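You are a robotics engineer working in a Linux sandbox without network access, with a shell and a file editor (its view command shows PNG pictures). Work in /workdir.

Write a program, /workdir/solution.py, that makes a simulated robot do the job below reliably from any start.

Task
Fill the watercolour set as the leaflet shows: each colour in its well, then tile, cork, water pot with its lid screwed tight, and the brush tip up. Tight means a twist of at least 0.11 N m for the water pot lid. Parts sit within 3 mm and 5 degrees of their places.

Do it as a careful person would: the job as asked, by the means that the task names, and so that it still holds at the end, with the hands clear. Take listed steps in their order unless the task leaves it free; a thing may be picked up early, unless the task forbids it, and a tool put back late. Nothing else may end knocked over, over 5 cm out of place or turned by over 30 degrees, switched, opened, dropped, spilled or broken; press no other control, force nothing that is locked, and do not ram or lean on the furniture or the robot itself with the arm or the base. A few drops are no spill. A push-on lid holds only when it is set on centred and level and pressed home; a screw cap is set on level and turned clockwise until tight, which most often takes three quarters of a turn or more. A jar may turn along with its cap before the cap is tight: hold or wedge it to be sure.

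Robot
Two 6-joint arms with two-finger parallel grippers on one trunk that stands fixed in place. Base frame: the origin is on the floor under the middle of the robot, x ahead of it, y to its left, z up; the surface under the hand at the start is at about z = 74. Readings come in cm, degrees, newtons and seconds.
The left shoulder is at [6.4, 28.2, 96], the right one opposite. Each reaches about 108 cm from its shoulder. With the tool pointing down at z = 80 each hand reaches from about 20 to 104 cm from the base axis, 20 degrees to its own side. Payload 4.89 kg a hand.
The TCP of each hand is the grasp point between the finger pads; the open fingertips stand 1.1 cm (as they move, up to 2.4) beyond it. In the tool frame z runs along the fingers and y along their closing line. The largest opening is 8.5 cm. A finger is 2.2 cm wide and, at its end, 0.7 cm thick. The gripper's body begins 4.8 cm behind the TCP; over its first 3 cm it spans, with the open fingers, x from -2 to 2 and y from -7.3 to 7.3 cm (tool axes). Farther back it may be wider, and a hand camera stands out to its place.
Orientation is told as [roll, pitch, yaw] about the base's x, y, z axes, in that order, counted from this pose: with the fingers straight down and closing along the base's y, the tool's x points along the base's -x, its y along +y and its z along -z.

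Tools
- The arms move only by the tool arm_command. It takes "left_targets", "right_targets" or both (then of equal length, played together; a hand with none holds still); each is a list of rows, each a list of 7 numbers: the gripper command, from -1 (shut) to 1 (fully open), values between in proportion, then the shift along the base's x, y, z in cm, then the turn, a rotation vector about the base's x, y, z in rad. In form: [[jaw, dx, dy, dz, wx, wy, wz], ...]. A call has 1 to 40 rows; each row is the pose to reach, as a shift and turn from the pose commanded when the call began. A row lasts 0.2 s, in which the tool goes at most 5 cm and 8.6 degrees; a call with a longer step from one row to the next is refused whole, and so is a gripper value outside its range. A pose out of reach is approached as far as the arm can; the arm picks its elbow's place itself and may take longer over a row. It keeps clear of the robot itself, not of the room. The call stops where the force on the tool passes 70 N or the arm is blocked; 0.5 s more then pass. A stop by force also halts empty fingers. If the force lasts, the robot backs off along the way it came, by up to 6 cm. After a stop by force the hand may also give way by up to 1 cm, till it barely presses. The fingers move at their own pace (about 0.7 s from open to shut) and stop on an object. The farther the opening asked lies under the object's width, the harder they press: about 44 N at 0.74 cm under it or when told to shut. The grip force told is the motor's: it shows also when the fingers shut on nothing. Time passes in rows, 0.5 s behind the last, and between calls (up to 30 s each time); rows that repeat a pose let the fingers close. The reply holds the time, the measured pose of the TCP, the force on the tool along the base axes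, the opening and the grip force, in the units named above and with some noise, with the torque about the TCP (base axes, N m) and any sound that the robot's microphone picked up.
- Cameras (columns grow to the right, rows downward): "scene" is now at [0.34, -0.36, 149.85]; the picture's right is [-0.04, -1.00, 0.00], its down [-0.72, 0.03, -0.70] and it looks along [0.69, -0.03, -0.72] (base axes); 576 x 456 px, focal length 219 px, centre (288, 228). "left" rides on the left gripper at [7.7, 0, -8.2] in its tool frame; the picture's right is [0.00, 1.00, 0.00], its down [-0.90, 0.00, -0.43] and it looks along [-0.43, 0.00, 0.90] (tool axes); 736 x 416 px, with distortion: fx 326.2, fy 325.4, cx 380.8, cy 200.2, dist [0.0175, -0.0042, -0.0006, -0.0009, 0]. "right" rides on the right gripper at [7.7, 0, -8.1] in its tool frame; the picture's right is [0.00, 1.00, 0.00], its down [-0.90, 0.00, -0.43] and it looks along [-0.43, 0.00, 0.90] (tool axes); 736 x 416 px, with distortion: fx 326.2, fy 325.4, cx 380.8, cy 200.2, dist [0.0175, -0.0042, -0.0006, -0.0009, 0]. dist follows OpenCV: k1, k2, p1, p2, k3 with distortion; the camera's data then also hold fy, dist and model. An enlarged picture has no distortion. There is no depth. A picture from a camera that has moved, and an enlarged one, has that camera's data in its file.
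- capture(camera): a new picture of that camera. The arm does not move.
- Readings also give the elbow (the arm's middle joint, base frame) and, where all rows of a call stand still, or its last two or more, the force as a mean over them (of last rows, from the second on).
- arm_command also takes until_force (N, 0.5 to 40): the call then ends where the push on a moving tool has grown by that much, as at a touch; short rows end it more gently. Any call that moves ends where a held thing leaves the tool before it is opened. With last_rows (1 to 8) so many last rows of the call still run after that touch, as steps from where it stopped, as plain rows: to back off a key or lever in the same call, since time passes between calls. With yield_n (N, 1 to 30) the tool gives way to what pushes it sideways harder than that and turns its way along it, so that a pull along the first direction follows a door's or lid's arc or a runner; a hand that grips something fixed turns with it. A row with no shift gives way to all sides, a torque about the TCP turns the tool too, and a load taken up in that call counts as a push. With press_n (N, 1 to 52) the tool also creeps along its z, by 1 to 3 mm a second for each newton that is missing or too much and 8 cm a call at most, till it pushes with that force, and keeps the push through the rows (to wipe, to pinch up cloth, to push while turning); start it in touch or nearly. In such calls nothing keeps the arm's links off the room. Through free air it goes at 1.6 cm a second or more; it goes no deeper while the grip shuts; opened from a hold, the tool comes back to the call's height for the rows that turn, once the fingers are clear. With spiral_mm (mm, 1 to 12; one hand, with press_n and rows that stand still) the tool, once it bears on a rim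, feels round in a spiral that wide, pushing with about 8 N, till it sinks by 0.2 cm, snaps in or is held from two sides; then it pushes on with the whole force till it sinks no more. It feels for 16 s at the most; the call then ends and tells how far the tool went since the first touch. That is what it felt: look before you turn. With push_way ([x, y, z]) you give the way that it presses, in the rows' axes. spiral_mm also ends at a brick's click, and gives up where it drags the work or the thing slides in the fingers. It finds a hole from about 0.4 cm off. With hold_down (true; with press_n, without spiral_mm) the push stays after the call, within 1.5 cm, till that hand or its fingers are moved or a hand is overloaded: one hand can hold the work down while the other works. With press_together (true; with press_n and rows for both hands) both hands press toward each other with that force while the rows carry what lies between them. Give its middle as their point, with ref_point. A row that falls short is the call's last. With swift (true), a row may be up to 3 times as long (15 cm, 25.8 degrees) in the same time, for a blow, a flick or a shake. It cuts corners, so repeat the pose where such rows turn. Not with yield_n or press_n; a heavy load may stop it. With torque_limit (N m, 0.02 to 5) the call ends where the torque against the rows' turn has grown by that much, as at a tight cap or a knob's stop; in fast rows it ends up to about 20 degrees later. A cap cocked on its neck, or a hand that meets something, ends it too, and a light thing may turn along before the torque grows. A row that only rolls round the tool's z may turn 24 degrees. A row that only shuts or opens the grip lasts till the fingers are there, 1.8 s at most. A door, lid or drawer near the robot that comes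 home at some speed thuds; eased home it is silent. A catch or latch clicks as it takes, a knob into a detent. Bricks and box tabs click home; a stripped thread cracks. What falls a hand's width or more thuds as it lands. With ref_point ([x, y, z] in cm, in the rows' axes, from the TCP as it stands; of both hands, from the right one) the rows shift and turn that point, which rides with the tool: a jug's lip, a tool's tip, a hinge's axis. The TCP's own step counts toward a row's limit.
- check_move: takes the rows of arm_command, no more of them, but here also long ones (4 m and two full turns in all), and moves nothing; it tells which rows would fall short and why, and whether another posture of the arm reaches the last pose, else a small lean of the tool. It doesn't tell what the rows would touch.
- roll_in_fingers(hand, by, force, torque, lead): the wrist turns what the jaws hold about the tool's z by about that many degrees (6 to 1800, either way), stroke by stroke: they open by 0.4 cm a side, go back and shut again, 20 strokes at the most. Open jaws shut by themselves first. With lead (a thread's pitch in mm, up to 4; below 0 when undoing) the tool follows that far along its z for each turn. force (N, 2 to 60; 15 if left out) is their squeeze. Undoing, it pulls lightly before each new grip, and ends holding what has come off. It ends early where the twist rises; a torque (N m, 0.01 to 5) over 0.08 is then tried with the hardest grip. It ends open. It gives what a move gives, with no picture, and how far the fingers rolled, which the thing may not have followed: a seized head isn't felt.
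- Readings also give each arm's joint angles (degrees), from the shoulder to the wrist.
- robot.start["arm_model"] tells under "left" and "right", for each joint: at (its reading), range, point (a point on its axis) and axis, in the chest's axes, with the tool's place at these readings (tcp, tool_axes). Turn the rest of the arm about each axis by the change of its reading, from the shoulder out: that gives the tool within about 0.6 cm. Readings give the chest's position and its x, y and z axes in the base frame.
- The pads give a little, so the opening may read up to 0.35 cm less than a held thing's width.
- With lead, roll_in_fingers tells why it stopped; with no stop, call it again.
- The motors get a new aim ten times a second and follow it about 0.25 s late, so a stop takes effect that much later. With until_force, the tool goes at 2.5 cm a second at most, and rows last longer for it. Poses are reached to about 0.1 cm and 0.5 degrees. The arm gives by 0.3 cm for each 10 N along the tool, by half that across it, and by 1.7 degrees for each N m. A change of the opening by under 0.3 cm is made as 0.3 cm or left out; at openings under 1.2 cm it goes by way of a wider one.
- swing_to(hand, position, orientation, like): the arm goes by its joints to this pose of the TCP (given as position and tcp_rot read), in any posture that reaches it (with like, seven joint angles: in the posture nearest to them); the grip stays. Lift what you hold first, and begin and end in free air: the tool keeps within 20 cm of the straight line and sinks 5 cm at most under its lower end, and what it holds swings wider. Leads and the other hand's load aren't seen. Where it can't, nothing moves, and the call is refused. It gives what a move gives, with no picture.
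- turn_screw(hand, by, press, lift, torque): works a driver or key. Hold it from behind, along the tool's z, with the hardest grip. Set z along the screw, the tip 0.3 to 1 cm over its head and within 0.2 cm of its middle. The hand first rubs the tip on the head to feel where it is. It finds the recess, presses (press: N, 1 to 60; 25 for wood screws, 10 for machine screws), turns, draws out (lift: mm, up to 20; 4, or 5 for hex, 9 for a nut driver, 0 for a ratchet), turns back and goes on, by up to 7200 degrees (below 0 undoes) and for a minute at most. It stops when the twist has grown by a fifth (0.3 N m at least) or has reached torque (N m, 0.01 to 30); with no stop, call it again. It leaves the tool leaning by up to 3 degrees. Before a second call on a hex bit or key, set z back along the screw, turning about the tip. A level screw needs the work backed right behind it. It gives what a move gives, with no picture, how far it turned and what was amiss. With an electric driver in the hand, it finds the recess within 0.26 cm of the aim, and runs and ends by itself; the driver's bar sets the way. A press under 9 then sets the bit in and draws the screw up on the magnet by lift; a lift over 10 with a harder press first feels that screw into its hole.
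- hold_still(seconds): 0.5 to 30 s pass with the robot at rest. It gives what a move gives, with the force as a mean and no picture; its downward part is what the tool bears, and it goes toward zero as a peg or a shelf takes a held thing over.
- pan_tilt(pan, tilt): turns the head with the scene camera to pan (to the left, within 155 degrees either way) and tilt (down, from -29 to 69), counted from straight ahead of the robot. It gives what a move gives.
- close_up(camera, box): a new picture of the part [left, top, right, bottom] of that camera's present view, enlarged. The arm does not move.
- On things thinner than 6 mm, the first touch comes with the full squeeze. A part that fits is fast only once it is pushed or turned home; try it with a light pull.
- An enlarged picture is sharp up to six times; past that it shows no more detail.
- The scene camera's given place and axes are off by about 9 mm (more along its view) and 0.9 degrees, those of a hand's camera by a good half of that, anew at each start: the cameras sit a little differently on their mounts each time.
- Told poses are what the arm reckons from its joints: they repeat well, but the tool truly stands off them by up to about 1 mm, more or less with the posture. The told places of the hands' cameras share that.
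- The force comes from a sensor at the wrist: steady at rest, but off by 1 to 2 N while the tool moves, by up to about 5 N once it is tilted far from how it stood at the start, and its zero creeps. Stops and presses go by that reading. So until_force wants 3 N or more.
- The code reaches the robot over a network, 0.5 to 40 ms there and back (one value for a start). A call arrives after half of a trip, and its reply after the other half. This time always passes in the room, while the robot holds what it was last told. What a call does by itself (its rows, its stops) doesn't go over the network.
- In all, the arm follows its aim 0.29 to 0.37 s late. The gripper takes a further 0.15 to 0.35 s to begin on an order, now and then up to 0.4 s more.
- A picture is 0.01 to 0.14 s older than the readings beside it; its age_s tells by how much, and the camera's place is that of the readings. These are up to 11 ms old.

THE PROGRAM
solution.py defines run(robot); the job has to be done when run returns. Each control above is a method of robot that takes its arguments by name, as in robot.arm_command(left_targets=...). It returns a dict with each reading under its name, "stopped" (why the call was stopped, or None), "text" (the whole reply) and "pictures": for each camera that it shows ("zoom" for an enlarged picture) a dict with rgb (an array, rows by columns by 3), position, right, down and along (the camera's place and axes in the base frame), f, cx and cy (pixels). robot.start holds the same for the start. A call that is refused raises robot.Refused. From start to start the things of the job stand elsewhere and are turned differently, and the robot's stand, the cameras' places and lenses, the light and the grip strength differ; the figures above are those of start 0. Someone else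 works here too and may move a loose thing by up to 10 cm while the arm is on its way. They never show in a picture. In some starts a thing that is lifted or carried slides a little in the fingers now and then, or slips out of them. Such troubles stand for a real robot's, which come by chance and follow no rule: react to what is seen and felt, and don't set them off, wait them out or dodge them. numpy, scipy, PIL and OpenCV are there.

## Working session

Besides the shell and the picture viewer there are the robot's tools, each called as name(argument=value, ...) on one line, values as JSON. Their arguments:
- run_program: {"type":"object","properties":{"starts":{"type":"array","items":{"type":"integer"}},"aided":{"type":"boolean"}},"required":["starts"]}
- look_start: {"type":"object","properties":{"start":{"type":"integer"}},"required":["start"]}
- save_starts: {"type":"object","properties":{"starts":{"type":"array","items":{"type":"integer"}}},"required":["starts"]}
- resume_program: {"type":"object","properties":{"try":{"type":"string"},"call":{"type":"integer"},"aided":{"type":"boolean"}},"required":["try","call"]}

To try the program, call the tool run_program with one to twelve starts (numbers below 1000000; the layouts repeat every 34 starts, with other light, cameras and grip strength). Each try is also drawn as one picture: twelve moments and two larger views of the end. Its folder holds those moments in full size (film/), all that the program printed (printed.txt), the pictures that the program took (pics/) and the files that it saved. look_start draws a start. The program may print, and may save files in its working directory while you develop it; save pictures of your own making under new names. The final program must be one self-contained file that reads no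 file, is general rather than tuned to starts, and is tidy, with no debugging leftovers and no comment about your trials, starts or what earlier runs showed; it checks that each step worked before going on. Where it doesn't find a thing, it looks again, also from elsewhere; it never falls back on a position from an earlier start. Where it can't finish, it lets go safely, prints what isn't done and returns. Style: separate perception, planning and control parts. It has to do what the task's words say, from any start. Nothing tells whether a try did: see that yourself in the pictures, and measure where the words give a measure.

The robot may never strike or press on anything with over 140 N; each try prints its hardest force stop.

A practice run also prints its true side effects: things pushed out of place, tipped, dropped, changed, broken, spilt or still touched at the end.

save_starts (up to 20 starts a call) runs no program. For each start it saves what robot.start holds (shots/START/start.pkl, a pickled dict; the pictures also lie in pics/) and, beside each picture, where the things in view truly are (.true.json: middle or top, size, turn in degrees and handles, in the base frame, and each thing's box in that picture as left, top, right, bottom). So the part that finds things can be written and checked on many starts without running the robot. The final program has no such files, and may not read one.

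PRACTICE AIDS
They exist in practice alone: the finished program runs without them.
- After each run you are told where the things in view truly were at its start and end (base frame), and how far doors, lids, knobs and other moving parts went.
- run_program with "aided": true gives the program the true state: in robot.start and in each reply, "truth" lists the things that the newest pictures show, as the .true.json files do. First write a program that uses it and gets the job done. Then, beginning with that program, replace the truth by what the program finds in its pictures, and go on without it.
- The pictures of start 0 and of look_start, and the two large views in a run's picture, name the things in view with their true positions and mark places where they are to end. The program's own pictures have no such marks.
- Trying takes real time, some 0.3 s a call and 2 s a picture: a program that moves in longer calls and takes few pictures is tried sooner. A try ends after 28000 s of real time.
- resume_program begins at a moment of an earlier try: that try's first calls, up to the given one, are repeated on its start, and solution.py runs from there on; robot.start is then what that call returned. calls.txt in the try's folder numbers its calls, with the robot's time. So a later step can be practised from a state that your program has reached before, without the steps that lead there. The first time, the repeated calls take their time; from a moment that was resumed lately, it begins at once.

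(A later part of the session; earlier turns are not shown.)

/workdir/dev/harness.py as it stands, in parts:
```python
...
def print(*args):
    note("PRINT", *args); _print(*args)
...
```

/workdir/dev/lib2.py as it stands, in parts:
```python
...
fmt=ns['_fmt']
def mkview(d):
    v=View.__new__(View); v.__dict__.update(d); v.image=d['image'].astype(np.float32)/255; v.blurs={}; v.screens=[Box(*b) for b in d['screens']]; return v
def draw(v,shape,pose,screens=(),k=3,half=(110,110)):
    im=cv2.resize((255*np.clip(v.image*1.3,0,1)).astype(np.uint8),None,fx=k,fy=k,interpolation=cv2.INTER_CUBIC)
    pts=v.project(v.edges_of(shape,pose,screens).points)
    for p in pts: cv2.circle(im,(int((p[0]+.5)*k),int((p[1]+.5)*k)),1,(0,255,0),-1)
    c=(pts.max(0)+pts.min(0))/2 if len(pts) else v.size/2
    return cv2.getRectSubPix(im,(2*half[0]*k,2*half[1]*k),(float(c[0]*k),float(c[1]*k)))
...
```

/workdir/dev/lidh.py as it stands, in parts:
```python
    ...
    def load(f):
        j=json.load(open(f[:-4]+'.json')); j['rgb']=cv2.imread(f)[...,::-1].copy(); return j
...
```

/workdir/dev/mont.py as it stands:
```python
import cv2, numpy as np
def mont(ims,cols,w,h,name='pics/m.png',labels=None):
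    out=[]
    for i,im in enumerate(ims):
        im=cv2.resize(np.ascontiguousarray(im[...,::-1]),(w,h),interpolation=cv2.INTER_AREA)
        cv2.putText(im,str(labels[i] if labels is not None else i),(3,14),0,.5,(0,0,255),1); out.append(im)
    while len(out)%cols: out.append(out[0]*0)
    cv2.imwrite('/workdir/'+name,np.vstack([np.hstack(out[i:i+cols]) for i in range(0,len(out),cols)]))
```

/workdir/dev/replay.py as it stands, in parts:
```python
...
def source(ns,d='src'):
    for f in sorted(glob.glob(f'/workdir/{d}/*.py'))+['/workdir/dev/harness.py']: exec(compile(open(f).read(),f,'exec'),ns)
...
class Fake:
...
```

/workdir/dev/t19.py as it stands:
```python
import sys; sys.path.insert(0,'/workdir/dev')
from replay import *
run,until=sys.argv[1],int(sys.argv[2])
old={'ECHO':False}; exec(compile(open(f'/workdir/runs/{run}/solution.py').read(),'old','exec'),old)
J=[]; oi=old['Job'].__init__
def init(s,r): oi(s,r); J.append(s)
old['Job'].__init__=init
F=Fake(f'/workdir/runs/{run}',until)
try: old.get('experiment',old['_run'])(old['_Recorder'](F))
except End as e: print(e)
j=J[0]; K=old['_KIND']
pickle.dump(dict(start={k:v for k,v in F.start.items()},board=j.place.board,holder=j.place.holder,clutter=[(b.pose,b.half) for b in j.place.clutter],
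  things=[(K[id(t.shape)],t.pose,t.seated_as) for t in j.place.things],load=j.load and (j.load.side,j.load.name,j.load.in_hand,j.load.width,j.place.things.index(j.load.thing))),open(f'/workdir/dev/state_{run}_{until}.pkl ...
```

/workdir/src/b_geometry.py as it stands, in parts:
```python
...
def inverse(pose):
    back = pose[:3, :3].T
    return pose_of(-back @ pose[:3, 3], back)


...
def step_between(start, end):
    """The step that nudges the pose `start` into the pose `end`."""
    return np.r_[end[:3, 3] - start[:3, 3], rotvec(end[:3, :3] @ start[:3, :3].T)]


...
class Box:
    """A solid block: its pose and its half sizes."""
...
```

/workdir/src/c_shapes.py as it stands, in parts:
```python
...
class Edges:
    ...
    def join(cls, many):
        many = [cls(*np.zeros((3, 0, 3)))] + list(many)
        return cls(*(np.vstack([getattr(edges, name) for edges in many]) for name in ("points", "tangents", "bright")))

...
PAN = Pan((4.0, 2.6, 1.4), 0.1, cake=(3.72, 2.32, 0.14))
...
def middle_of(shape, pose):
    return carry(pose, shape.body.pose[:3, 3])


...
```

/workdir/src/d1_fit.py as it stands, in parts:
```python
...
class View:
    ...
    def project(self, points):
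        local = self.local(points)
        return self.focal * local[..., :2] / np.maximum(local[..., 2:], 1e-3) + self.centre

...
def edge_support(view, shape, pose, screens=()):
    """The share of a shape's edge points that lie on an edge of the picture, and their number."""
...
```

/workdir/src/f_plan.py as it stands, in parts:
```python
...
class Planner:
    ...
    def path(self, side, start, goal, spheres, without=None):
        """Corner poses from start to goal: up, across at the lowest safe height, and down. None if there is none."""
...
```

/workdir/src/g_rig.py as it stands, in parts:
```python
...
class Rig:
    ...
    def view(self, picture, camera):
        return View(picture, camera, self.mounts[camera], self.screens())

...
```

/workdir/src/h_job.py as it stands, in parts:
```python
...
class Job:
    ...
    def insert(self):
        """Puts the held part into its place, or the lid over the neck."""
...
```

run_program(starts=[3011,3002,3009,3012,3013,3014,3015,3016,3017,3018,3019,3020])

```text
start 3011: the program ran to its end; ended at 683 s after 339 calls; force stops 0; side effects: none; picture: runs/030_start3011/film.png
truly, at the start (base frame, cm): pan holder middle [74.6, -12.0, 76.0], turned -90.0 degrees; yellow paint pan middle [48.3, -34.6, 74.8], turned 0.0 degrees; orange paint pan middle [80.2, 27.8, 75.7], turned 125.0 degrees; red paint pan middle [83.4, -35.0, 75.7], turned 168.0 degrees; pink paint pan middle [59.5, 6.2, 74.8], turned -160.0 degrees; purple paint pan middle [69.7, -36.3, 75.7], turned 112.0 degrees; blue paint pan middle [46.9, 15.3, 74.8], turned 69.0 degrees; teal paint pan middle [80.3, 6.5, 75.7], turned -141.0 degrees; green paint pan middle [60.7, -34.1, 75.3], turned 67.0 degrees; brown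 paint pan middle [69.4, 30.3, 74.8], turned -77.0 degrees; beige paint pan middle [79.8, -44.9, 75.7], turned 42.0 degrees; grey paint pan middle [75.6, -32.0, 75.7], turned -91.0 degrees; black paint pan middle [62.0, 13.4, 75.5], turned 45.0 degrees; mixing tile middle [95.1, 20.4, 75.5], turned 143.0 degrees; cork dabbing block middle [89.2, -24.1, 76.0], turned -99.0 degrees; square water pot middle [89.5, -49.2, 76.9], turned 164.0 degrees
truly, at the end (base frame, cm): pan holder middle [74.4, -12.0, 76.0], turned -90.0 degrees; yellow paint pan middle [80.9, -1.1, 77.2], turned 90.0 degrees; orange paint pan middle [80.9, -5.4, 77.2], turned 90.0 degrees; red paint pan middle [80.9, -9.8, 77.2], turned 90.0 degrees; pink paint pan middle [80.9, -14.2, 77.2], turned -90.0 degrees; purple paint pan middle [80.8, -18.7, 77.2], turned 90.0 degrees; blue paint pan middle [80.8, -23.0, 77.2], turned 90.0 degrees; teal paint pan middle [75.3, -1.0, 77.2], turned -90.0 degrees; green paint pan middle [75.3, -5.4, 77.2], turned 90.0 degrees; brown paint pan middle [75.3, -9.8, 77.2], turned -90.0 degrees; beige paint pan middle [75.3, -14.2, 77.2], turned 90.0 degrees; grey paint pan middle [75.2, -18.6, 77.2], turned -90.0 degrees; black paint pan middle [75.1, -23.0, 77.2], turned 90.0 degrees; mixing tile middle [68.9, -3.8, 77.2], turned 90.0 degrees; cork dabbing block middle [68.8, -12.1, 77.5], turned -90.0 degrees; square water pot middle [68.8, -18.5, 78.4], turned 178.0 degrees
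The set is filled.
real 598 cpu 47

start 3002: the program ran to its end; ended at 732 s after 376 calls; force stops 0; side effects: none; picture: runs/030_start3002/film.png
truly, at the start (base frame, cm): pan holder middle [79.6, -17.0, 76.0], turned -90.0 degrees; yellow paint pan middle [68.8, -46.7, 75.7], turned 140.0 degrees; orange paint pan middle [84.5, 24.6, 75.3], turned 34.0 degrees; red paint pan middle [81.6, -53.1, 75.7], turned 95.0 degrees; pink paint pan middle [57.6, -12.3, 74.8], turned -111.0 degrees; purple paint pan middle [69.7, -40.1, 75.7], turned -44.0 degrees; blue paint pan middle [66.3, 21.9, 75.3], turned -76.0 degrees; teal paint pan middle [84.1, 1.9, 75.7], turned 135.0 degrees; green paint pan middle [52.0, -33.9, 74.8], turned -29.0 degrees; brown paint pan middle [100.0, 7.5, 75.2], turned 3.0 degrees; beige paint pan middle [99.3, -44.8, 75.5], turned -90.0 degrees; grey paint pan middle [80.6, -37.0, 75.7], turned -91.0 degrees; black paint pan middle [69.9, 9.5, 75.7], turned -36.0 degrees; mixing tile middle [90.9, 18.6, 75.7], turned 84.0 degrees; cork dabbing block middle [90.3, 4.7, 76.0], turned 173.0 degrees; square water pot middle [98.5, -51.2, 76.9], turned -93.0 degrees
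truly, at the end (base frame, cm): pan holder middle [79.5, -17.0, 76.0], turned -90.0 degrees; yellow paint pan middle [85.9, -6.1, 77.2], turned 90.0 degrees; orange paint pan middle [86.0, -10.4, 77.2], turned -90.0 degrees; red paint pan middle [85.9, -14.8, 77.2], turned 90.0 degrees; pink paint pan middle [85.9, -19.2, 77.2], turned -90.0 degrees; purple paint pan middle [85.9, -23.6, 77.2], turned -90.0 degrees; blue paint pan middle [85.8, -28.0, 77.2], turned -90.0 degrees; teal paint pan middle [80.3, -6.0, 77.2], turned 90.0 degrees; green paint pan middle [80.4, -10.4, 77.2], turned -90.0 degrees; brown paint pan middle [80.3, -14.8, 77.2], turned -90.0 degrees; beige paint pan middle [80.3, -19.2, 77.2], turned -90.0 degrees; grey paint pan middle [80.2, -23.6, 77.2], turned -90.0 degrees; black paint pan middle [80.2, -28.0, 77.2], turned -90.0 degrees; mixing tile middle [73.9, -8.8, 77.2], turned 90.0 degrees; cork dabbing block middle [73.9, -17.2, 77.5], turned 90.0 degrees; square water pot middle [73.9, -23.6, 78.4], turned -91.0 degrees
green: the part isn't where it was measured; looking again
The set is filled.
real 662 cpu 62

start 3009: the program ran to its end; ended at 634 s after 342 calls; force stops 0; side effects: none; picture: runs/030_start3009/film.png
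truly, at the start (base frame, cm): pan holder middle [59.6, -12.0, 76.0], turned -90.0 degrees; yellow paint pan middle [53.5, -32.8, 75.7], turned 46.0 degrees; orange paint pan middle [66.2, 22.1, 75.7], turned 5.0 degrees; red paint pan middle [80.0, -37.0, 75.3], turned 123.0 degrees; pink paint pan middle [51.9, 10.1, 75.7], turned -6.0 degrees; purple paint pan middle [42.5, -37.9, 74.8], turned 88.0 degrees; blue paint pan middle [58.7, 12.4, 75.7], turned -104.0 degrees; teal paint pan middle [75.0, -0.3, 75.7], turned 151.0 degrees; green paint pan middle [37.4, -24.6, 74.8], turned -66.0 degrees; brown paint pan middle [78.4, 16.0, 75.7], turned -60.0 degrees; beige paint pan middle [59.0, -54.5, 74.8], turned -107.0 degrees; grey paint pan middle [73.0, -22.7, 75.7], turned 136.0 degrees; black paint pan middle [49.0, 23.2, 75.7], turned 89.0 degrees; mixing tile middle [70.8, 29.4, 75.4], turned -174.0 degrees; cork dabbing block middle [69.1, 7.7, 76.0], turned 44.0 degrees; square water pot middle [69.2, -51.1, 76.9], turned 115.0 degrees
truly, at the end (base frame, cm): pan holder middle [59.6, -12.0, 76.0], turned -90.0 degrees; yellow paint pan middle [66.0, -1.0, 77.2], turned 89.0 degrees; orange paint pan middle [66.0, -5.4, 77.2], turned -90.0 degrees; red paint pan middle [66.0, -9.8, 77.2], turned 90.0 degrees; pink paint pan middle [66.0, -14.2, 77.2], turned -90.0 degrees; purple paint pan middle [66.0, -18.6, 77.2], turned 90.0 degrees; blue paint pan middle [65.9, -23.0, 77.2], turned -90.0 degrees; teal paint pan middle [60.4, -1.0, 77.2], turned 90.0 degrees; green paint pan middle [60.4, -5.4, 77.2], turned -90.0 degrees; brown paint pan middle [60.4, -9.8, 77.2], turned -90.0 degrees; beige paint pan middle [60.4, -14.2, 77.2], turned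 -90.0 degrees; grey paint pan middle [60.4, -18.6, 77.2], turned 90.0 degrees; black paint pan middle [60.4, -23.0, 77.2], turned 90.0 degrees; mixing tile middle [54.0, -3.8, 77.2], turned 90.0 degrees; cork dabbing block middle [54.0, -12.2, 77.5], turned 90.0 degrees; square water pot middle [54.0, -18.6, 78.4], turned 179.0 degrees
The set is filled.
real 583 cpu 47

start 3012: the program ran to its end; ended at 758 s after 406 calls; force stops 0; side effects: none; picture: runs/030_start3012/film.png
truly, at the start (base frame, cm): pan holder middle [79.7, -18.8, 76.0], turned 91.0 degrees; yellow paint pan middle [65.8, -24.9, 75.3], turned 43.0 degrees; orange paint pan middle [90.8, 29.2, 75.2], turned -94.0 degrees; red paint pan middle [81.0, -53.1, 75.3], turned -178.0 degrees; pink paint pan middle [54.0, -7.9, 74.8], turned 157.0 degrees; purple paint pan middle [73.3, -37.0, 75.7], turned 67.0 degrees; blue paint pan middle [71.7, 19.4, 75.7], turned 152.0 degrees; teal paint pan middle [80.2, 9.2, 75.7], turned 121.0 degrees; green paint pan middle [62.6, -32.4, 74.8], turned 175.0 degrees; brown paint pan middle [81.1, 18.2, 75.7], turned 74.0 degrees; beige paint pan middle [67.6, -54.3, 74.8], turned 94.0 degrees; grey paint pan middle [93.7, -22.4, 75.7], turned -72.0 degrees; black paint pan middle [56.1, 18.6, 74.8], turned -137.0 degrees; mixing tile middle [98.0, 16.7, 75.7], turned -141.0 degrees; cork dabbing block middle [93.2, 1.5, 76.0], turned -16.0 degrees; square water pot middle [89.1, -38.1, 76.9], turned 14.0 degrees
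truly, at the end (base frame, cm): pan holder middle [79.7, -18.7, 76.0], turned 91.0 degrees; yellow paint pan middle [73.6, -29.9, 77.2], turned 91.0 degrees; orange paint pan middle [73.4, -25.5, 77.2], turned 91.0 degrees; red paint pan middle [73.3, -21.1, 77.2], turned -89.0 degrees; pink paint pan middle [73.3, -16.6, 77.2], turned 91.0 degrees; purple paint pan middle [73.1, -12.3, 77.2], turned 91.0 degrees; blue paint pan middle [73.1, -7.9, 77.2], turned 91.0 degrees; teal paint pan middle [79.1, -29.7, 77.2], turned 91.0 degrees; green paint pan middle [79.0, -25.3, 77.2], turned 91.0 degrees; brown paint pan middle [79.0, -21.0, 77.2], turned 91.0 degrees; beige paint pan middle [78.9, -16.5, 77.2], turned 91.0 degrees; grey paint pan middle [78.8, -12.2, 77.2], turned -89.0 degrees; black paint pan middle [78.7, -7.8, 77.2], turned -89.0 degrees; mixing tile middle [85.4, -26.9, 77.2], turned -89.0 degrees; cork dabbing block middle [85.3, -18.4, 77.5], turned -89.0 degrees; square water pot middle [85.1, -12.0, 78.4], turned 0.0 degrees
red: the part isn't where it was measured; looking again
tile: the part isn't where it was seen; looking again
tile: the part isn't where it was seen; looking again
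The set is filled.
real 685 cpu 65

start 3013: the program ran to its end; ended at 645 s after 336 calls; force stops 0; side effects: none; picture: runs/030_start3013/film.png
truly, at the start (base frame, cm): pan holder middle [69.6, -22.0, 76.0], turned -90.0 degrees; yellow paint pan middle [52.2, -40.5, 74.8], turned -53.0 degrees; orange paint pan middle [70.6, 13.0, 75.7], turned -82.0 degrees; red paint pan middle [57.1, -64.1, 74.8], turned 45.0 degrees; pink paint pan middle [57.7, 0.1, 75.7], turned -158.0 degrees; purple paint pan middle [59.5, -41.5, 75.7], turned -45.0 degrees; blue paint pan middle [63.3, 19.1, 75.4], turned -62.0 degrees; teal paint pan middle [85.2, -5.8, 75.7], turned 92.0 degrees; green paint pan middle [48.2, -53.0, 74.8], turned -25.0 degrees; brown paint pan middle [74.4, 20.4, 74.8], turned 101.0 degrees; beige paint pan middle [77.0, -52.5, 75.7], turned -9.0 degrees; grey paint pan middle [84.0, -34.4, 75.7], turned 65.0 degrees; black paint pan middle [56.2, 12.8, 75.3], turned -43.0 degrees; mixing tile middle [82.5, 14.9, 75.7], turned -94.0 degrees; cork dabbing block middle [79.3, 0.0, 76.0], turned 77.0 degrees; square water pot middle [89.9, -48.1, 76.7], turned -24.0 degrees
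truly, at the end (base frame, cm): pan holder middle [69.7, -22.0, 76.0], turned -90.0 degrees; yellow paint pan middle [76.1, -11.0, 77.2], turned -90.0 degrees; orange paint pan middle [76.1, -15.4, 77.2], turned -90.0 degrees; red paint pan middle [76.1, -19.8, 77.2], turned 90.0 degrees; pink paint pan middle [76.1, -24.2, 77.2], turned 90.0 degrees; purple paint pan middle [76.1, -28.6, 77.2], turned -90.0 degrees; blue paint pan middle [76.1, -33.0, 77.2], turned -90.0 degrees; teal paint pan middle [70.4, -10.9, 77.2], turned 90.0 degrees; green paint pan middle [70.5, -15.4, 77.2], turned 90.0 degrees; brown paint pan middle [70.5, -19.8, 77.2], turned 90.0 degrees; beige paint pan middle [70.5, -24.2, 77.2], turned 90.0 degrees; grey paint pan middle [70.5, -28.6, 77.2], turned 90.0 degrees; black paint pan middle [70.5, -33.0, 77.2], turned -90.0 degrees; mixing tile middle [64.1, -13.8, 77.2], turned -90.0 degrees; cork dabbing block middle [64.1, -22.2, 77.5], turned 90.0 degrees; square water pot middle [64.1, -28.6, 78.4], turned -91.0 degrees
The set is filled.
real 580 cpu 47

start 3014: the program ran to its end; ended at 660 s after 334 calls; force stops 0; side effects: none; picture: runs/030_start3014/film.png
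truly, at the start (base frame, cm): pan holder middle [69.6, -17.0, 76.0], turned -90.0 degrees; yellow paint pan middle [53.0, -38.9, 74.8], turned -33.0 degrees; orange paint pan middle [68.6, 24.5, 75.3], turned -55.0 degrees; red paint pan middle [70.5, -51.1, 75.7], turned 21.0 degrees; pink paint pan middle [56.4, -19.0, 75.3], turned 155.0 degrees; purple paint pan middle [50.1, -47.9, 74.8], turned -152.0 degrees; blue paint pan middle [56.2, 12.9, 75.3], turned 113.0 degrees; teal paint pan middle [75.7, 2.9, 75.7], turned -159.0 degrees; green paint pan middle [56.4, -47.2, 75.4], turned -60.0 degrees; brown paint pan middle [79.2, 24.7, 75.3], turned -32.0 degrees; beige paint pan middle [78.8, -40.1, 75.7], turned -126.0 degrees; grey paint pan middle [70.7, -35.3, 75.7], turned -107.0 degrees; black paint pan middle [58.7, 20.8, 75.7], turned -131.0 degrees; mixing tile middle [85.7, 14.1, 75.7], turned 8.0 degrees; cork dabbing block middle [85.2, 4.2, 76.0], turned 12.0 degrees; square water pot middle [82.2, -56.4, 76.9], turned -12.0 degrees
truly, at the end (base frame, cm): pan holder middle [69.6, -17.1, 76.0], turned -90.0 degrees; yellow paint pan middle [76.0, -6.0, 77.2], turned -89.0 degrees; orange paint pan middle [76.0, -10.4, 77.2], turned -90.0 degrees; red paint pan middle [76.0, -14.9, 77.2], turned 90.0 degrees; pink paint pan middle [76.0, -19.2, 77.2], turned 90.0 degrees; purple paint pan middle [76.1, -23.6, 77.2], turned -89.0 degrees; blue paint pan middle [76.1, -28.1, 77.2], turned 91.0 degrees; teal paint pan middle [70.4, -6.1, 77.2], turned 90.0 degrees; green paint pan middle [70.4, -10.5, 77.2], turned -89.0 degrees; brown paint pan middle [70.5, -14.9, 77.2], turned -89.0 degrees; beige paint pan middle [70.4, -19.3, 77.2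], turned -89.0 degrees; grey paint pan middle [70.5, -23.7, 77.2], turned -89.0 degrees; black paint pan middle [70.5, -28.1, 77.2], turned -90.0 degrees; mixing tile middle [64.0, -9.0, 77.2], turned -90.0 degrees; cork dabbing block middle [64.0, -17.4, 77.5], turned 90.0 degrees; square water pot middle [64.1, -23.7, 78.4], turned -1.0 degrees
The set is filled.
real 611 cpu 47

start 3015: the program ran to its end; ended at 700 s after 362 calls; force stops 0; side effects: none; picture: runs/030_start3015/film.png
truly, at the start (base frame, cm): pan holder middle [69.6, -12.0, 76.0], turned -90.0 degrees; yellow paint pan middle [59.8, -38.5, 75.7], turned 38.0 degrees; orange paint pan middle [89.8, 15.4, 75.2], turned 0.0 degrees; red paint pan middle [74.0, -54.9, 74.8], turned 46.0 degrees; pink paint pan middle [59.4, 7.6, 75.7], turned -169.0 degrees; purple paint pan middle [62.3, -45.3, 75.7], turned -148.0 degrees; blue paint pan middle [62.0, 15.6, 75.7], turned -52.0 degrees; teal paint pan middle [74.1, 6.2, 75.7], turned -93.0 degrees; green paint pan middle [51.8, -30.7, 74.8], turned 138.0 degrees; brown paint pan middle [83.4, 15.1, 75.7], turned -2.0 degrees; beige paint pan middle [83.6, -40.0, 75.7], turned -9.0 degrees; grey paint pan middle [83.8, -33.3, 75.7], turned 3.0 degrees; black paint pan middle [56.9, 29.3, 75.3], turned -146.0 degrees; mixing tile middle [80.5, 29.6, 75.4], turned -28.0 degrees; cork dabbing block middle [85.6, -0.1, 76.0], turned -158.0 degrees; square water pot middle [77.1, -33.5, 76.9], turned 97.0 degrees
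truly, at the end (base frame, cm): pan holder middle [69.4, -11.9, 76.0], turned -89.0 degrees; yellow paint pan middle [75.8, -0.8, 77.2], turned 91.0 degrees; orange paint pan middle [75.7, -5.2, 77.2], turned -90.0 degrees; red paint pan middle [75.8, -9.6, 77.2], turned 91.0 degrees; pink paint pan middle [75.9, -14.0, 77.2], turned 91.0 degrees; purple paint pan middle [75.9, -18.4, 77.2], turned -90.0 degrees; blue paint pan middle [76.0, -22.8, 77.2], turned -89.0 degrees; teal paint pan middle [70.1, -0.8, 77.2], turned -89.0 degrees; green paint pan middle [70.1, -5.2, 77.2], turned 91.0 degrees; brown paint pan middle [70.2, -9.6, 77.2], turned 91.0 degrees; beige paint pan middle [70.3, -14.1, 77.2], turned -90.0 degrees; grey paint pan middle [70.3, -18.4, 77.2], turned 91.0 degrees; black paint pan middle [70.3, -22.8, 77.2], turned 91.0 degrees; mixing tile middle [63.7, -3.7, 77.2], turned -90.0 degrees; cork dabbing block middle [63.8, -12.1, 77.5], turned -89.0 degrees; square water pot middle [63.9, -18.5, 78.4], turned 90.0 degrees
The set is filled.
real 602 cpu 50

start 3016: the program ran to its end; ended at 755 s after 415 calls; force stops 0; side effects: none; picture: runs/030_start3016/film.png
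truly, at the start (base frame, cm): pan holder middle [74.6, -17.0, 76.0], turned -90.0 degrees; yellow paint pan middle [61.6, -50.1, 75.2], turned 0.0 degrees; orange paint pan middle [69.2, 25.9, 74.8], turned -33.0 degrees; red paint pan middle [71.7, -59.5, 74.8], turned -32.0 degrees; pink paint pan middle [50.2, -3.6, 74.8], turned 41.0 degrees; purple paint pan middle [59.2, -32.6, 74.8], turned 172.0 degrees; blue paint pan middle [66.4, 16.6, 75.7], turned -35.0 degrees; teal paint pan middle [78.7, 6.2, 75.7], turned -127.0 degrees; green paint pan middle [55.4, -47.5, 74.8], turned 37.0 degrees; brown paint pan middle [78.9, 11.6, 75.7], turned -109.0 degrees; beige paint pan middle [79.7, -59.4, 74.8], turned -131.0 degrees; grey paint pan middle [75.6, -37.0, 75.7], turned -91.0 degrees; black paint pan middle [52.3, 12.8, 74.8], turned -147.0 degrees; mixing tile middle [88.4, 16.9, 75.7], turned -50.0 degrees; cork dabbing block middle [90.2, 3.7, 76.0], turned -17.0 degrees; square water pot middle [88.4, -49.3, 76.9], turned -176.0 degrees
truly, at the end (base frame, cm): pan holder middle [74.7, -17.0, 76.0], turned -90.0 degrees; yellow paint pan middle [81.1, -6.1, 77.2], turned 90.0 degrees; orange paint pan middle [81.1, -10.4, 77.2], turned -90.0 degrees; red paint pan middle [81.1, -14.8, 77.2], turned -89.0 degrees; pink paint pan middle [81.1, -19.2, 77.2], turned 90.0 degrees; purple paint pan middle [81.1, -23.6, 77.2], turned 90.0 degrees; blue paint pan middle [81.2, -28.0, 77.2], turned -90.0 degrees; teal paint pan middle [75.5, -6.0, 77.2], turned -90.0 degrees; green paint pan middle [75.5, -10.4, 77.2], turned 90.0 degrees; brown paint pan middle [75.5, -14.8, 77.2], turned -90.0 degrees; beige paint pan middle [75.5, -19.2, 77.2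], turned -90.0 degrees; grey paint pan middle [75.5, -23.6, 77.2], turned -90.0 degrees; black paint pan middle [75.5, -28.0, 77.2], turned 90.0 degrees; mixing tile middle [69.1, -8.9, 77.2], turned -90.0 degrees; cork dabbing block middle [69.1, -17.3, 77.5], turned -90.0 degrees; square water pot middle [69.1, -23.6, 78.4], turned 179.0 degrees
pink: the part isn't where it was measured; looking again
green: the hand didn't arrive (stopped in row 15 (right hand): the held thing left the tool; the commanded pose is now the measured one); looking again
The set is filled.
real 658 cpu 67

start 3017: the program ran to its end; ended at 719 s after 367 calls; force stops 0; side effects: none; picture: runs/030_start3017/film.png
truly, at the start (base frame, cm): pan holder middle [79.6, -22.0, 76.0], turned -90.0 degrees; yellow paint pan middle [55.7, -35.4, 74.8], turned 54.0 degrees; orange paint pan middle [97.0, 15.7, 75.7], turned 176.0 degrees; red paint pan middle [93.9, -50.1, 75.7], turned -72.0 degrees; pink paint pan middle [59.1, -6.7, 74.8], turned -36.0 degrees; purple paint pan middle [52.9, -53.3, 74.8], turned -45.0 degrees; blue paint pan middle [77.1, 15.9, 75.7], turned -122.0 degrees; teal paint pan middle [85.6, 0.0, 75.7], turned 63.0 degrees; green paint pan middle [72.2, -41.5, 75.7], turned -83.0 degrees; brown paint pan middle [90.0, 15.4, 75.7], turned 164.0 degrees; beige paint pan middle [79.7, -60.3, 75.7], turned 21.0 degrees; grey paint pan middle [80.6, -42.0, 75.7], turned -91.0 degrees; black paint pan middle [66.9, 4.9, 75.4], turned -92.0 degrees; mixing tile middle [99.7, 8.0, 75.4], turned -87.0 degrees; cork dabbing block middle [94.2, -7.2, 76.0], turned 149.0 degrees; square water pot middle [85.3, -53.3, 76.9], turned -69.0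 degrees
truly, at the end (base frame, cm): pan holder middle [79.7, -22.0, 76.0], turned -90.0 degrees; yellow paint pan middle [86.1, -11.0, 77.2], turned 90.0 degrees; orange paint pan middle [86.1, -15.4, 77.2], turned 90.0 degrees; red paint pan middle [86.1, -19.8, 77.2], turned -90.0 degrees; pink paint pan middle [86.1, -24.2, 77.2], turned -90.0 degrees; purple paint pan middle [86.1, -28.6, 77.2], turned -90.0 degrees; blue paint pan middle [86.1, -33.0, 77.2], turned 90.0 degrees; teal paint pan middle [80.5, -10.9, 77.2], turned 90.0 degrees; green paint pan middle [80.5, -15.4, 77.2], turned -90.0 degrees; brown paint pan middle [80.5, -19.8, 77.2], turned 90.0 degrees; beige paint pan middle [80.5, -24.1, 77.2], turned 90.0 degrees; grey paint pan middle [80.5, -28.6, 77.2], turned -90.0 degrees; black paint pan middle [80.5, -32.9, 77.2], turned -90.0 degrees; mixing tile middle [74.0, -13.8, 77.2], turned -90.0 degrees; cork dabbing block middle [74.1, -22.2, 77.5], turned 90.0 degrees; square water pot middle [74.1, -28.6, 78.4], turned -91.0 degrees
The set is filled.
real 618 cpu 57

start 3018: the program ran to its end; ended at 685 s after 355 calls; force stops 0; side effects: none; picture: runs/030_start3018/film.png
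truly, at the start (base frame, cm): pan holder middle [79.6, -7.0, 76.0], turned -90.0 degrees; yellow paint pan middle [61.4, -41.6, 74.8], turned 48.0 degrees; orange paint pan middle [81.3, 30.0, 75.7], turned 29.0 degrees; red paint pan middle [87.1, -42.0, 75.7], turned -123.0 degrees; pink paint pan middle [60.5, -0.8, 74.8], turned -173.0 degrees; purple paint pan middle [72.5, -41.9, 75.7], turned 121.0 degrees; blue paint pan middle [57.8, 21.9, 74.8], turned -28.0 degrees; teal paint pan middle [89.9, 14.8, 75.7], turned 2.0 degrees; green paint pan middle [66.0, -32.9, 75.3], turned 119.0 degrees; brown paint pan middle [92.8, 32.5, 75.7], turned 94.0 degrees; beige paint pan middle [97.1, -42.7, 75.7], turned 16.0 degrees; grey paint pan middle [93.7, -20.3, 75.7], turned -103.0 degrees; black paint pan middle [74.4, 32.1, 75.7], turned -81.0 degrees; mixing tile middle [82.6, 20.7, 75.7], turned 78.0 degrees; cork dabbing block middle [94.0, 4.2, 76.0], turned 48.0 degrees; square water pot middle [94.6, -33.0, 76.9], turned 166.0 degrees
truly, at the end (base frame, cm): pan holder middle [79.6, -7.0, 76.0], turned -90.0 degrees; yellow paint pan middle [86.0, 4.1, 77.2], turned 90.0 degrees; orange paint pan middle [86.1, -0.4, 77.2], turned 90.0 degrees; red paint pan middle [86.1, -4.8, 77.2], turned -90.0 degrees; pink paint pan middle [86.1, -9.1, 77.2], turned 90.0 degrees; purple paint pan middle [86.1, -13.6, 77.2], turned 91.0 degrees; blue paint pan middle [86.1, -17.9, 77.2], turned -90.0 degrees; teal paint pan middle [80.4, 4.0, 77.2], turned 90.0 degrees; green paint pan middle [80.4, -0.4, 77.2], turned 90.0 degrees; brown paint pan middle [80.5, -4.8, 77.2], turned 90.0 degrees; beige paint pan middle [80.5, -9.2, 77.2], turned 90.0 degrees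; grey paint pan middle [80.5, -13.6, 77.2], turned -90.0 degrees; black paint pan middle [80.5, -18.0, 77.2], turned -90.0 degrees; mixing tile middle [74.0, 1.2, 77.2], turned -90.0 degrees; cork dabbing block middle [74.0, -7.2, 77.5], turned 90.0 degrees; square water pot middle [74.1, -13.6, 78.4], turned 179.0 degrees
blue: the hand didn't arrive (stopped in row 20 (right hand): the held thing left the tool; the commanded pose is now the measured one); looking again
The set is filled.
real 606 cpu 53

start 3019: the program ran to its end; ended at 641 s after 346 calls; force stops 0; side effects: none; picture: runs/030_start3019/film.png
truly, at the start (base frame, cm): pan holder middle [69.6, -12.0, 76.0], turned -90.0 degrees; yellow paint pan middle [56.3, -26.2, 75.3], turned -53.0 degrees; orange paint pan middle [70.3, 30.0, 75.3], turned 23.0 degrees; red paint pan middle [89.5, -38.5, 75.4], turned 129.0 degrees; pink paint pan middle [48.0, 7.7, 74.8], turned 71.0 degrees; purple paint pan middle [48.8, -34.9, 74.8], turned 32.0 degrees; blue paint pan middle [67.7, 19.6, 75.7], turned 6.0 degrees; teal paint pan middle [77.3, 9.6, 75.7], turned -76.0 degrees; green paint pan middle [56.1, -48.3, 75.3], turned 159.0 degrees; brown paint pan middle [75.7, 21.5, 75.7], turned -125.0 degrees; beige paint pan middle [83.0, -54.5, 74.8], turned 46.0 degrees; grey paint pan middle [84.7, -24.7, 75.7], turned -145.0 degrees; black paint pan middle [65.6, 13.1, 75.7], turned 28.0 degrees; mixing tile middle [85.9, 23.0, 75.7], turned -86.0 degrees; cork dabbing block middle [85.0, 5.5, 76.0], turned -101.0 degrees; square water pot middle [73.8, -34.8, 76.9], turned -172.0 degrees
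truly, at the end (base frame, cm): pan holder middle [69.7, -12.0, 76.0], turned -90.0 degrees; yellow paint pan middle [76.1, -1.0, 77.2], turned -90.0 degrees; orange paint pan middle [76.0, -5.4, 77.2], turned -90.0 degrees; red paint pan middle [76.1, -9.8, 77.2], turned 90.0 degrees; pink paint pan middle [76.0, -14.2, 77.2], turned 90.0 degrees; purple paint pan middle [76.1, -18.6, 77.2], turned 90.0 degrees; blue paint pan middle [76.1, -22.9, 77.2], turned -90.0 degrees; teal paint pan middle [70.4, -1.0, 77.2], turned -90.0 degrees; green paint pan middle [70.4, -5.4, 77.2], turned -90.0 degrees; brown paint pan middle [70.5, -9.8, 77.2], turned -90.0 degrees; beige paint pan middle [70.4, -14.2, 77.2], turned 90.0 degrees; grey paint pan middle [70.5, -18.6, 77.2], turned -90.0 degrees; black paint pan middle [70.5, -23.0, 77.2], turned -90.0 degrees; mixing tile middle [64.0, -3.8, 77.2], turned -90.0 degrees; cork dabbing block middle [64.0, -12.2, 77.5], turned -90.0 degrees; square water pot middle [64.1, -18.6, 78.4], turned 179.0 degrees
cork: the part isn't where it was measured; looking again
The set is filled.
real 564 cpu 48

start 3020: the program ran to its end; ended at 717 s after 370 calls; force stops 0; side effects: none; picture: runs/030_start3020/film.png
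truly, at the start (base frame, cm): pan holder middle [79.6, -12.0, 76.0], turned -90.0 degrees; yellow paint pan middle [61.9, -44.4, 74.8], turned -51.0 degrees; orange paint pan middle [86.6, 24.1, 75.7], turned -17.0 degrees; red paint pan middle [96.9, -44.7, 75.7], turned -124.0 degrees; pink paint pan middle [66.4, -6.7, 75.2], turned 174.0 degrees; purple paint pan middle [62.8, -28.8, 74.8], turned 147.0 degrees; blue paint pan middle [73.6, 29.3, 75.4], turned 156.0 degrees; teal paint pan middle [80.6, 8.0, 75.7], turned -94.0 degrees; green paint pan middle [61.4, -34.9, 74.8], turned -62.0 degrees; brown paint pan middle [81.5, 15.3, 75.7], turned 7.0 degrees; beige paint pan middle [71.8, -54.5, 74.8], turned -7.0 degrees; grey paint pan middle [94.6, -21.2, 75.7], turned -87.0 degrees; black paint pan middle [69.7, 20.8, 75.7], turned -51.0 degrees; mixing tile middle [97.0, 23.3, 75.7], turned 21.0 degrees; cork dabbing block middle [89.8, 10.7, 76.0], turned -62.0 degrees; square water pot middle [84.6, -54.9, 76.0], turned 175.0 degrees
truly, at the end (base frame, cm): pan holder middle [79.6, -11.9, 76.0], turned -90.0 degrees; yellow paint pan middle [86.1, -0.9, 77.2], turned -90.0 degrees; orange paint pan middle [86.1, -5.3, 77.2], turned -90.0 degrees; red paint pan middle [86.1, -9.7, 77.2], turned -90.0 degrees; pink paint pan middle [86.1, -14.1, 77.2], turned -90.0 degrees; purple paint pan middle [86.1, -18.5, 77.2], turned 90.0 degrees; blue paint pan middle [86.1, -22.9, 77.2], turned 90.0 degrees; teal paint pan middle [80.4, -0.9, 77.2], turned -90.0 degrees; green paint pan middle [80.5, -5.3, 77.2], turned -90.0 degrees; brown paint pan middle [80.5, -9.7, 77.2], turned 90.0 degrees; beige paint pan middle [80.4, -14.1, 77.2], turned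 90.0 degrees; grey paint pan middle [80.5, -18.4, 77.2], turned -90.0 degrees; black paint pan middle [80.4, -22.9, 77.2], turned -89.0 degrees; mixing tile middle [74.0, -3.7, 77.2], turned -90.0 degrees; cork dabbing block middle [74.0, -12.1, 77.5], turned -90.0 degrees; square water pot middle [74.0, -18.5, 78.4], turned 179.0 degrees
red: the hand didn't arrive (stopped in row 15 (right hand): the held thing left the tool; the commanded pose is now the measured one); looking again
The set is filled.
real 590 cpu 49
```

```bash
cd /workdir && cat runs/029_start3011/pics/150_right.json; echo; grep -v "  text" runs/030_start3011/notes.txt | cut -c1-200 | grep -n -A12 "transfer pink"; sed -n 1,88p src/e_kin.py | head -30; grep -n "def calibrate" -A32 src/d2_detect.py
```

```text
{"position": [81.09, -21.98, 89.01], "right": [-1.0, -0.0046, -0.0008], "down": [-0.0045, 0.9044, 0.4266], "along": [-0.0013, 0.4266, -0.9045], "f": 326.2, "cx": 380.8, "cy": 200.2, "fy": 325.4, "dist": [0.0175, -0.0042, -0.0006, -0.0009, 0], "model": "radial", "age_s": 0.116}
58:117: transfer pink right 2.85 5.80 4.00 <59.5,6.1,76.8 h-160 z[0.01, -0.0, -1.0]> None [0.00 0.00 0.00]
59-119: last look [0.96 0.94 0.86] 0.85 [0.2 0.1 0.1mm 0.1 -0.1 -0.1d]
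60-121: gripped 4.00 4.00 40.50 [-0.5 0.3 0.1mm 0.1 0.0 -0.0d]
61-124: in hand [0.79] [3.2 0.5 -5.6mm 0.0 -1.5 -0.1d]
62-124: holder [0.85] [0.2 -0.1 0.4mm -0.0 -0.0 -0.0d]
63-126: in hand [0.79] [-3.2 -1.4 6.5mm -0.0 3.6 0.1d]
64-126: holder [0.87] [-0.1 0.3 -0.3mm -0.0 -0.1 0.0d]
65-128: in hand [0.79] [-0.1 -0.0 -0.1mm 0.0 -0.3 0.0d]
66-128: holder [0.83] [0.1 -0.3 -0.1mm -0.1 -0.1 -0.0d]
67-129: down [0.00 0.60 1.40] [0.4 0.5 1.9mm 0.0 0.1 0.0d]
68-132: holder [0.87] [0.0 0.1 0.1mm -0.1 -0.0 -0.0d]
69-132: seated pink 0.88 0.84 [0.3 -0.2 0.1mm 0.0 -0.0 0.5d] [0.3 -0.0 0.6mm 1.3 -0.3 0.4d]
70-137: inspect pan(69.37,30.21,74.76 h-167 t1) [0.86 0.98] pan(69.37,30.28,74.77 h-167 t1)

# --------------------------------------------------------------------------------------
# Planning
# --------------------------------------------------------------------------------------

MAX_OPENING = 8.52
RELEASE = 0.7           # how much wider than a part the jaws open to let go of it in its place
SQUEEZE = 0.9           # how much narrower than a part they are told to shut
STAND_OFF = 3.5         # the length of the straight way along the tool to and from a part
GIVE = 0.15             # how much of the planned clearance a real grip may use up
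LID_GRIP_HEIGHT = 0.3   # the fingertips over the lid's lower edge
LID_STROKE = 150        # degrees that the wrist turns to either side while screwing
LID_PRESS = 4.0         # newtons on the lid while it turns
DRAG_PRESS = 5.0        # newtons on a part while the shut fingers drag it
DEAD_END = 100.0        # the cost of a stop from which a part can't go straight into its place


class Linkage:
    """Closed-form kinematics of one arm in its elbow-up posture, from the robot's arm model."""

    def __init__(self, start, side):
        model = start["arm_model"][side]
        points = np.array(model["point"]) + start["chest position"]
        axes = np.array(model["axis"])
        tcp = np.array(model["tcp"]) + start["chest position"]
        self.outward = 1.0 if side == "left" else -1.0
        self.base = points[0]
        across = axes[1]

        def in_plane(vector):
312:def calibrate(views, fits, guess):
313-    """The holder's pose and each camera's mount, from fits of the holder made with the cameras' told poses."""
314-    cameras = sorted({view.camera for view in views})
315-    weights = [np.linalg.cholesky(np.linalg.inv(np.linalg.inv(fit.information) + np.linalg.inv(leeway(0.04, 0.06)))).T
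316-               for fit in fits]
317-    spreads = [np.repeat([0.9, 0.016] if camera == "scene" else [0.5, 0.009], 3) for camera in cameras]
318-
319-    def unpack(values):
320-        mounts = {camera: nudged(np.eye(4), step) for camera, step in zip(cameras, values[4:].reshape(-1, 6))}
321-        return nudged(guess, np.r_[values[:3], 0, 0, values[3]]), mounts
322-
323-    def errors(values):
324-        holder, mounts = unpack(values)
325-        seen = [weight @ step_between(fit.pose, view.told @ inverse(mounts[view.camera]) @ inverse(view.told) @ holder)
326-                for view, fit, weight in zip(views, fits, weights)]
327-        height = holder[2, 3] - HOLDER_TOP
328-        return np.r_[np.concatenate(seen), values[4:] / np.concatenate(spreads), height / 0.04]
329-
330-    return unpack(least_squares(errors, np.zeros(4 + 6 * len(cameras)), loss="soft_l1", f_scale=2.0, x_scale="jac").x)
```

```bash
cd /workdir && cat dev/gather.py; ls runs | grep -E "^02[0-9]|^030" | sed 's/_.*//' | uniq -c; python3 - <<'EOF'
import glob,re
for f in sorted(glob.glob('runs/0[23]*/notes.txt')):
    if f.split('/')[1][:3] not in ('021','022','030'): continue
    L=open(f).read().split('\n'); name=None; out=[]
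    for l in L:
        m=re.match(r'(\d+): transfer (\w+)',l)
        if m: name=m[2]
        m=re.match(r'(\d+): in hand \[([\d.]*)\] \[(\S+) (\S+) (\S+)mm (\S+) (\S+) (\S+)d\]',l)
        if m:
            v=[float(x) for x in m.groups()[2:]]
            if max(map(abs,v[:3]))>1.8 or max(map(abs,v[3:]))>1.5: out.append(f"   {name} {l}")
    if out: print(f); print('\n'.join(out))
EOF
```

```text
CAM=pose_of([7.7,0,-8.15],np.column_stack([[0,1,0],unit([-0.9025,0,-0.4307]),unit([-0.4307,0,0.9025])]))
class Dev:
    def __init__(s,robot):
        s.r=robot; s.last=robot.start; s.jaw={'left':1,'right':1}; s.log=[]
        s.k={h:Linkage(robot.start,h) for h in s.jaw}
    def pose(s,h): return pose_of(s.last[h+'_position'],Rotation.from_euler('xyz',s.last[h+'_tcp_rot'],degrees=True).as_matrix()@TOOL_DOWN)
    def move(s,h,T,jaw=None,step=4.5,hold=2,**kw):
        k=s.k[h]; A=s.pose(h)
        if jaw is not None: s.jaw[h]=jaw
        s0,s1=k.spin(A),k.spin(T)
        n=1
        while True:
            P=[k.with_spin(A[:3,3]+(T[:3,3]-A[:3,3])*u,unit(A[:3,2]*(1-u)+T[:3,2]*u),s0+(s1-s0)*u) for u in np.arange(1,n+1)/n]
            g=np.array([gap_between(a,b) for a,b in zip([A]+P,P)]).max(0)
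            f=max(g[0]/step,g[1]/8,abs(s1-s0)/n/10)
            if f<=1: break
            n=max(n+1,int(n*f))
        base=A
        for i in range(0,n,20):
            c=P[i:i+20]
            if i+20>=n: c=c+[c[-1]]*hold
            s.last=s.r.arm_command(**{h+'_targets':[[float(s.jaw[h])]+step_between(base,p).tolist() for p in c]},**kw)
            base=c[-1]
            if s.last['stopped']: break
        g=gap_between(s.pose(h),T)
        if g[0]>.2 or g[1]>.6 or s.last['stopped']: print('move',h,T[:3,3].round(1),np.round(g,2),s.last['stopped'],round(k.slack(T),1))
        return s.last
    def snap(s,h,box=None,tag=''):
        r=s.r.capture(camera=h) if box is None else s.r.close_up(camera=h,box=[int(round(b)) for b in box])
        pic=r['pictures'][h if box is None else 'zoom']
        s.log.append(dict(tag=tag,cam=h,box=box,pic=pic,state={k:v for k,v in s.last.items() if k not in('pictures','truth','arm_model')},truth=r.get('truth')))
        return pic
    def look(s,h,target,dist,az,el,yaw,v=140):
        # camera placed at az/el from target; target at image row v
        d=turn(Z,az)@turn(Y,el)@Z
        eye=np.array(target)+dist*d
        ray=CAM[:3,:3]@unit([0,(v-200)/326,1])
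        R=turn(Z,yaw)@TOOL_DOWN
        R=align(R@ray,-d)@R
        return pose_of(eye-R@CAM[:3,3],R)
    def save(s): pickle.dump(s.log,open('log.pkl','wb'))
def pj(pic,P):
    q=np.array([pic['right'],pic['down'],pic['along']])@(np.array(P)-pic['position']); return np.array([pic['f']*q[0]/q[2]+pic['cx'],pic['f']*q[1]/q[2]+pic['cy']])
def zbox(c,z,W=736,H=416):
    w,h=W/z/2,H/z/2; x=np.clip(c[0],w,W-w); y=np.clip(c[1],h,H-h); return [x-w,y-h,x+w,y+h]
      7 020
      7 021
      8 022
     12 023
     11 024
     11 025
      3 026
      3 027
      2 028
     12 029
     12 030
runs/021_start129/notes.txt
   grey 225: in hand [0.96] [1.2 0.3 -3.8mm 0.0 1.9 -0.0d]
runs/021_start132/notes.txt
   orange 67: in hand [0.70] [2.5 0.6 -4.4mm -0.0 -0.7 0.1d]
runs/021_start134/notes.txt
   orange 63: in hand [0.86] [0.6 -0.2 2.9mm -0.0 -0.2 0.2d]
   yellow 101: in hand [0.80] [0.6 1.3 -0.7mm 0.1 3.8 0.2d]
   tile 287: in hand [0.98] [-0.1 -0.2 4.7mm 0.2 -0.1 0.0d]
runs/021_start135/notes.txt
   teal 181: in hand [0.89] [1.6 0.5 -2.2mm -0.0 -1.8 0.2d]
runs/022_start122/notes.txt
   tile 233: in hand [0.84] [2.3 -0.1 -1.5mm -0.4 -1.9 -0.4d]
runs/022_start136/notes.txt
   green 166: in hand [0.77] [1.0 -0.6 2.6mm -0.1 0.0 0.1d]
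   cork 261: in hand [0.86] [-0.9 0.2 3.1mm -0.1 0.5 0.1d]
runs/022_start138/notes.txt
   brown 146: in hand [0.72] [2.7 0.1 -2.1mm -0.0 5.7 0.0d]
runs/022_start139/notes.txt
   blue 95: in hand [0.89] [-0.1 0.6 -1.1mm 0.0 2.8 0.0d]
   brown 143: in hand [0.83] [0.3 -0.3 4.1mm -0.1 -0.5 0.2d]
   pot 286: in hand [0.65] [2.1 0.4 13.5mm 0.3 3.6 -0.1d]
runs/022_start144/notes.txt
   orange 63: in hand [0.86] [1.8 0.7 2.2mm 0.0 2.9 0.2d]
   yellow 94: in hand [1.00] [-0.2 -0.9 1.9mm 0.0 2.7 -0.1d]
   beige 244: in hand [0.82] [1.9 -1.2 0.2mm 0.0 0.5 -0.4d]
runs/022_start145/notes.txt
   blue 108: in hand [0.95] [3.1 -0.0 -3.5mm -0.0 1.5 -0.0d]
   blue 162: in hand [0.94] [1.8 0.4 -4.0mm 0.1 1.8 -0.0d]
runs/030_start3002/notes.txt
   green 185: in hand [0.83] [0.5 0.7 2.7mm -0.0 -0.7 0.1d]
   lid 325: in hand [0.72] [-1.0 0.4 -5.6mm -0.4 0.5 -0.0d]
runs/030_start3009/notes.txt
   brush 322: in hand [0.96] [-3.2 0.2 1.0mm -0.5 -0.6 -0.8d]
runs/030_start3011/notes.txt
   pink 124: in hand [0.79] [3.2 0.5 -5.6mm 0.0 -1.5 -0.1d]
   pink 126: in hand [0.79] [-3.2 -1.4 6.5mm -0.0 3.6 0.1d]
   lid 286: in hand [0.69] [-2.2 -0.9 3.5mm 0.2 -1.4 0.0d]
   brush 325: in hand [0.83] [-2.0 -0.8 2.1mm -0.0 -0.2 -0.1d]
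runs/030_start3012/notes.txt
   pink 142: in hand [0.81] [-1.0 -0.7 3.8mm 0.0 -0.8 -0.0d]
runs/030_start3014/notes.txt
   brush 317: in hand [0.77] [-1.9 -0.5 -0.4mm -0.0 -0.3 -0.0d]
runs/030_start3016/notes.txt
   green 213: in hand [0.96] [1.7 -0.8 -4.0mm 0.0 2.0 -0.0d]
   beige 301: in hand [0.82] [-0.5 -0.0 4.0mm 0.2 0.6 -0.2d]
runs/030_start3017/notes.txt
   tile 260: in hand [0.51] [-1.5 -0.3 -2.0mm 0.3 -1.0 0.3d]
runs/030_start3018/notes.txt
   tile 255: in hand [0.94] [1.3 0.6 4.1mm -0.2 -0.1 -0.1d]
   brush 341: in hand [0.87] [-0.9 -0.7 1.9mm 0.0 -0.9 -0.3d]
runs/030_start3019/notes.txt
   lid 300: in hand [0.68] [0.9 -0.2 -0.6mm 0.1 -1.7 -0.0d]
runs/030_start3020/notes.txt
   cork 286: in hand [0.93] [-0.8 0.2 3.3mm -0.0 -0.8 0.3d]
```

```bash
cd /workdir && cat > dev/t44.py <<'EOF'
"collects all in-hand fits of a try by replaying it: python dev/t44.py RUNDIR"
import sys; sys.path.insert(0,'/workdir/dev')
from replay import *
run=sys.argv[1]
ns={'ECHO':False}; source(ns,sys.argv[2] if len(sys.argv)>2 else 'src')
out=[]; plain=ns['fit_in_hand']; fake=Fake(run)
def spy(shape,tool,in_hand,pads,view,screens):
    fit=plain(shape,tool,in_hand,pads,view,screens)
    d=dict(view.__dict__); d['image']=(view.image*255).round().astype(np.uint8); d['blurs']={}; d['screens']=[(b.pose,b.half) for b in view.screens]
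    out.append(dict(run=run,call=fake.n,kind=ns['_KIND'][id(shape)],tool=tool,in_hand=in_hand,pads=pads,view=d,screens=[(b.pose,b.half) for b in screens],old=fit.pose,support=fit.support))
    return fit
ns['fit_in_hand']=spy
try: ns['_run'](ns['_Recorder'](fake))
except End as e: print(e)
pickle.dump(out,open('/workdir/dev/held_'+run.rstrip('/').split('/')[-1]+'.pkl','wb')); print(run,len(out))
EOF
nproc; ls -d runs/030_* | OMP_NUM_THREADS=1 OPENBLAS_NUM_THREADS=1 xargs -P 6 -n1 python3 dev/t44.py 2>&1 | grep -v "looking again\|is filled"
```

```text
2
runs/030_start3009 19
runs/030_start3014 18
runs/030_start3011 21
runs/030_start3013 17
runs/030_start3002 21
runs/030_start3012 21
runs/030_start3015 19
runs/030_start3017 20
runs/030_start3018 19
runs/030_start3019 18
runs/030_start3016 21
runs/030_start3020 19
```

```bash
cd /workdir && cat > dev/t45.py <<'EOF'
from lib2 import *
D=pickle.load(open('/workdir/dev/held_030_start3011.pkl','rb'))
ims=[];lab=[]
for d in D:
    if d['call'] in (124,126,128):
        v=mkview(d['view']); sc=[Box(*b) for b in d['screens']]
        p0=[e for e in D if e['call']==124][0]['in_hand']
        for nm,p in (('raw',None),('grasp',d['tool']@p0),('fit',d['old'])):
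            im=draw(v,PAN,d['old'] if p is None else p,sc,k=4,half=(80,60))
            if p is None:
                c=v.project(middle_of(PAN,d['old'])); im=cv2.resize(cv2.getRectSubPix((255*np.clip(v.image*1.6,0,1)).astype(np.uint8),(160,120),(float(c[0]),float(c[1]))),None,fx=4,fy=4,interpolation=cv2.INTER_CUBIC)
            ims.append(im); lab.append(f"{d['call']} {nm} "+('' if p is None else f"{edge_support(v,PAN,p,sc)}"))
        print(d['call'],fmt(step_between(p0,inverse(d['tool'])@d['old'])),d['view']['focal'])
mont(ims,3,640,480,labels=lab)
EOF
cd dev && python3 t45.py
```

```text
124 [3.2 0.5 -5.6mm 0.0 -1.5 -0.1d] 326.2
126 [0.0 -0.9 0.9mm -0.0 2.1 -0.0d] 326.2
128 [-0.1 -0.9 0.8mm -0.0 1.8 0.0d] 326.2
```

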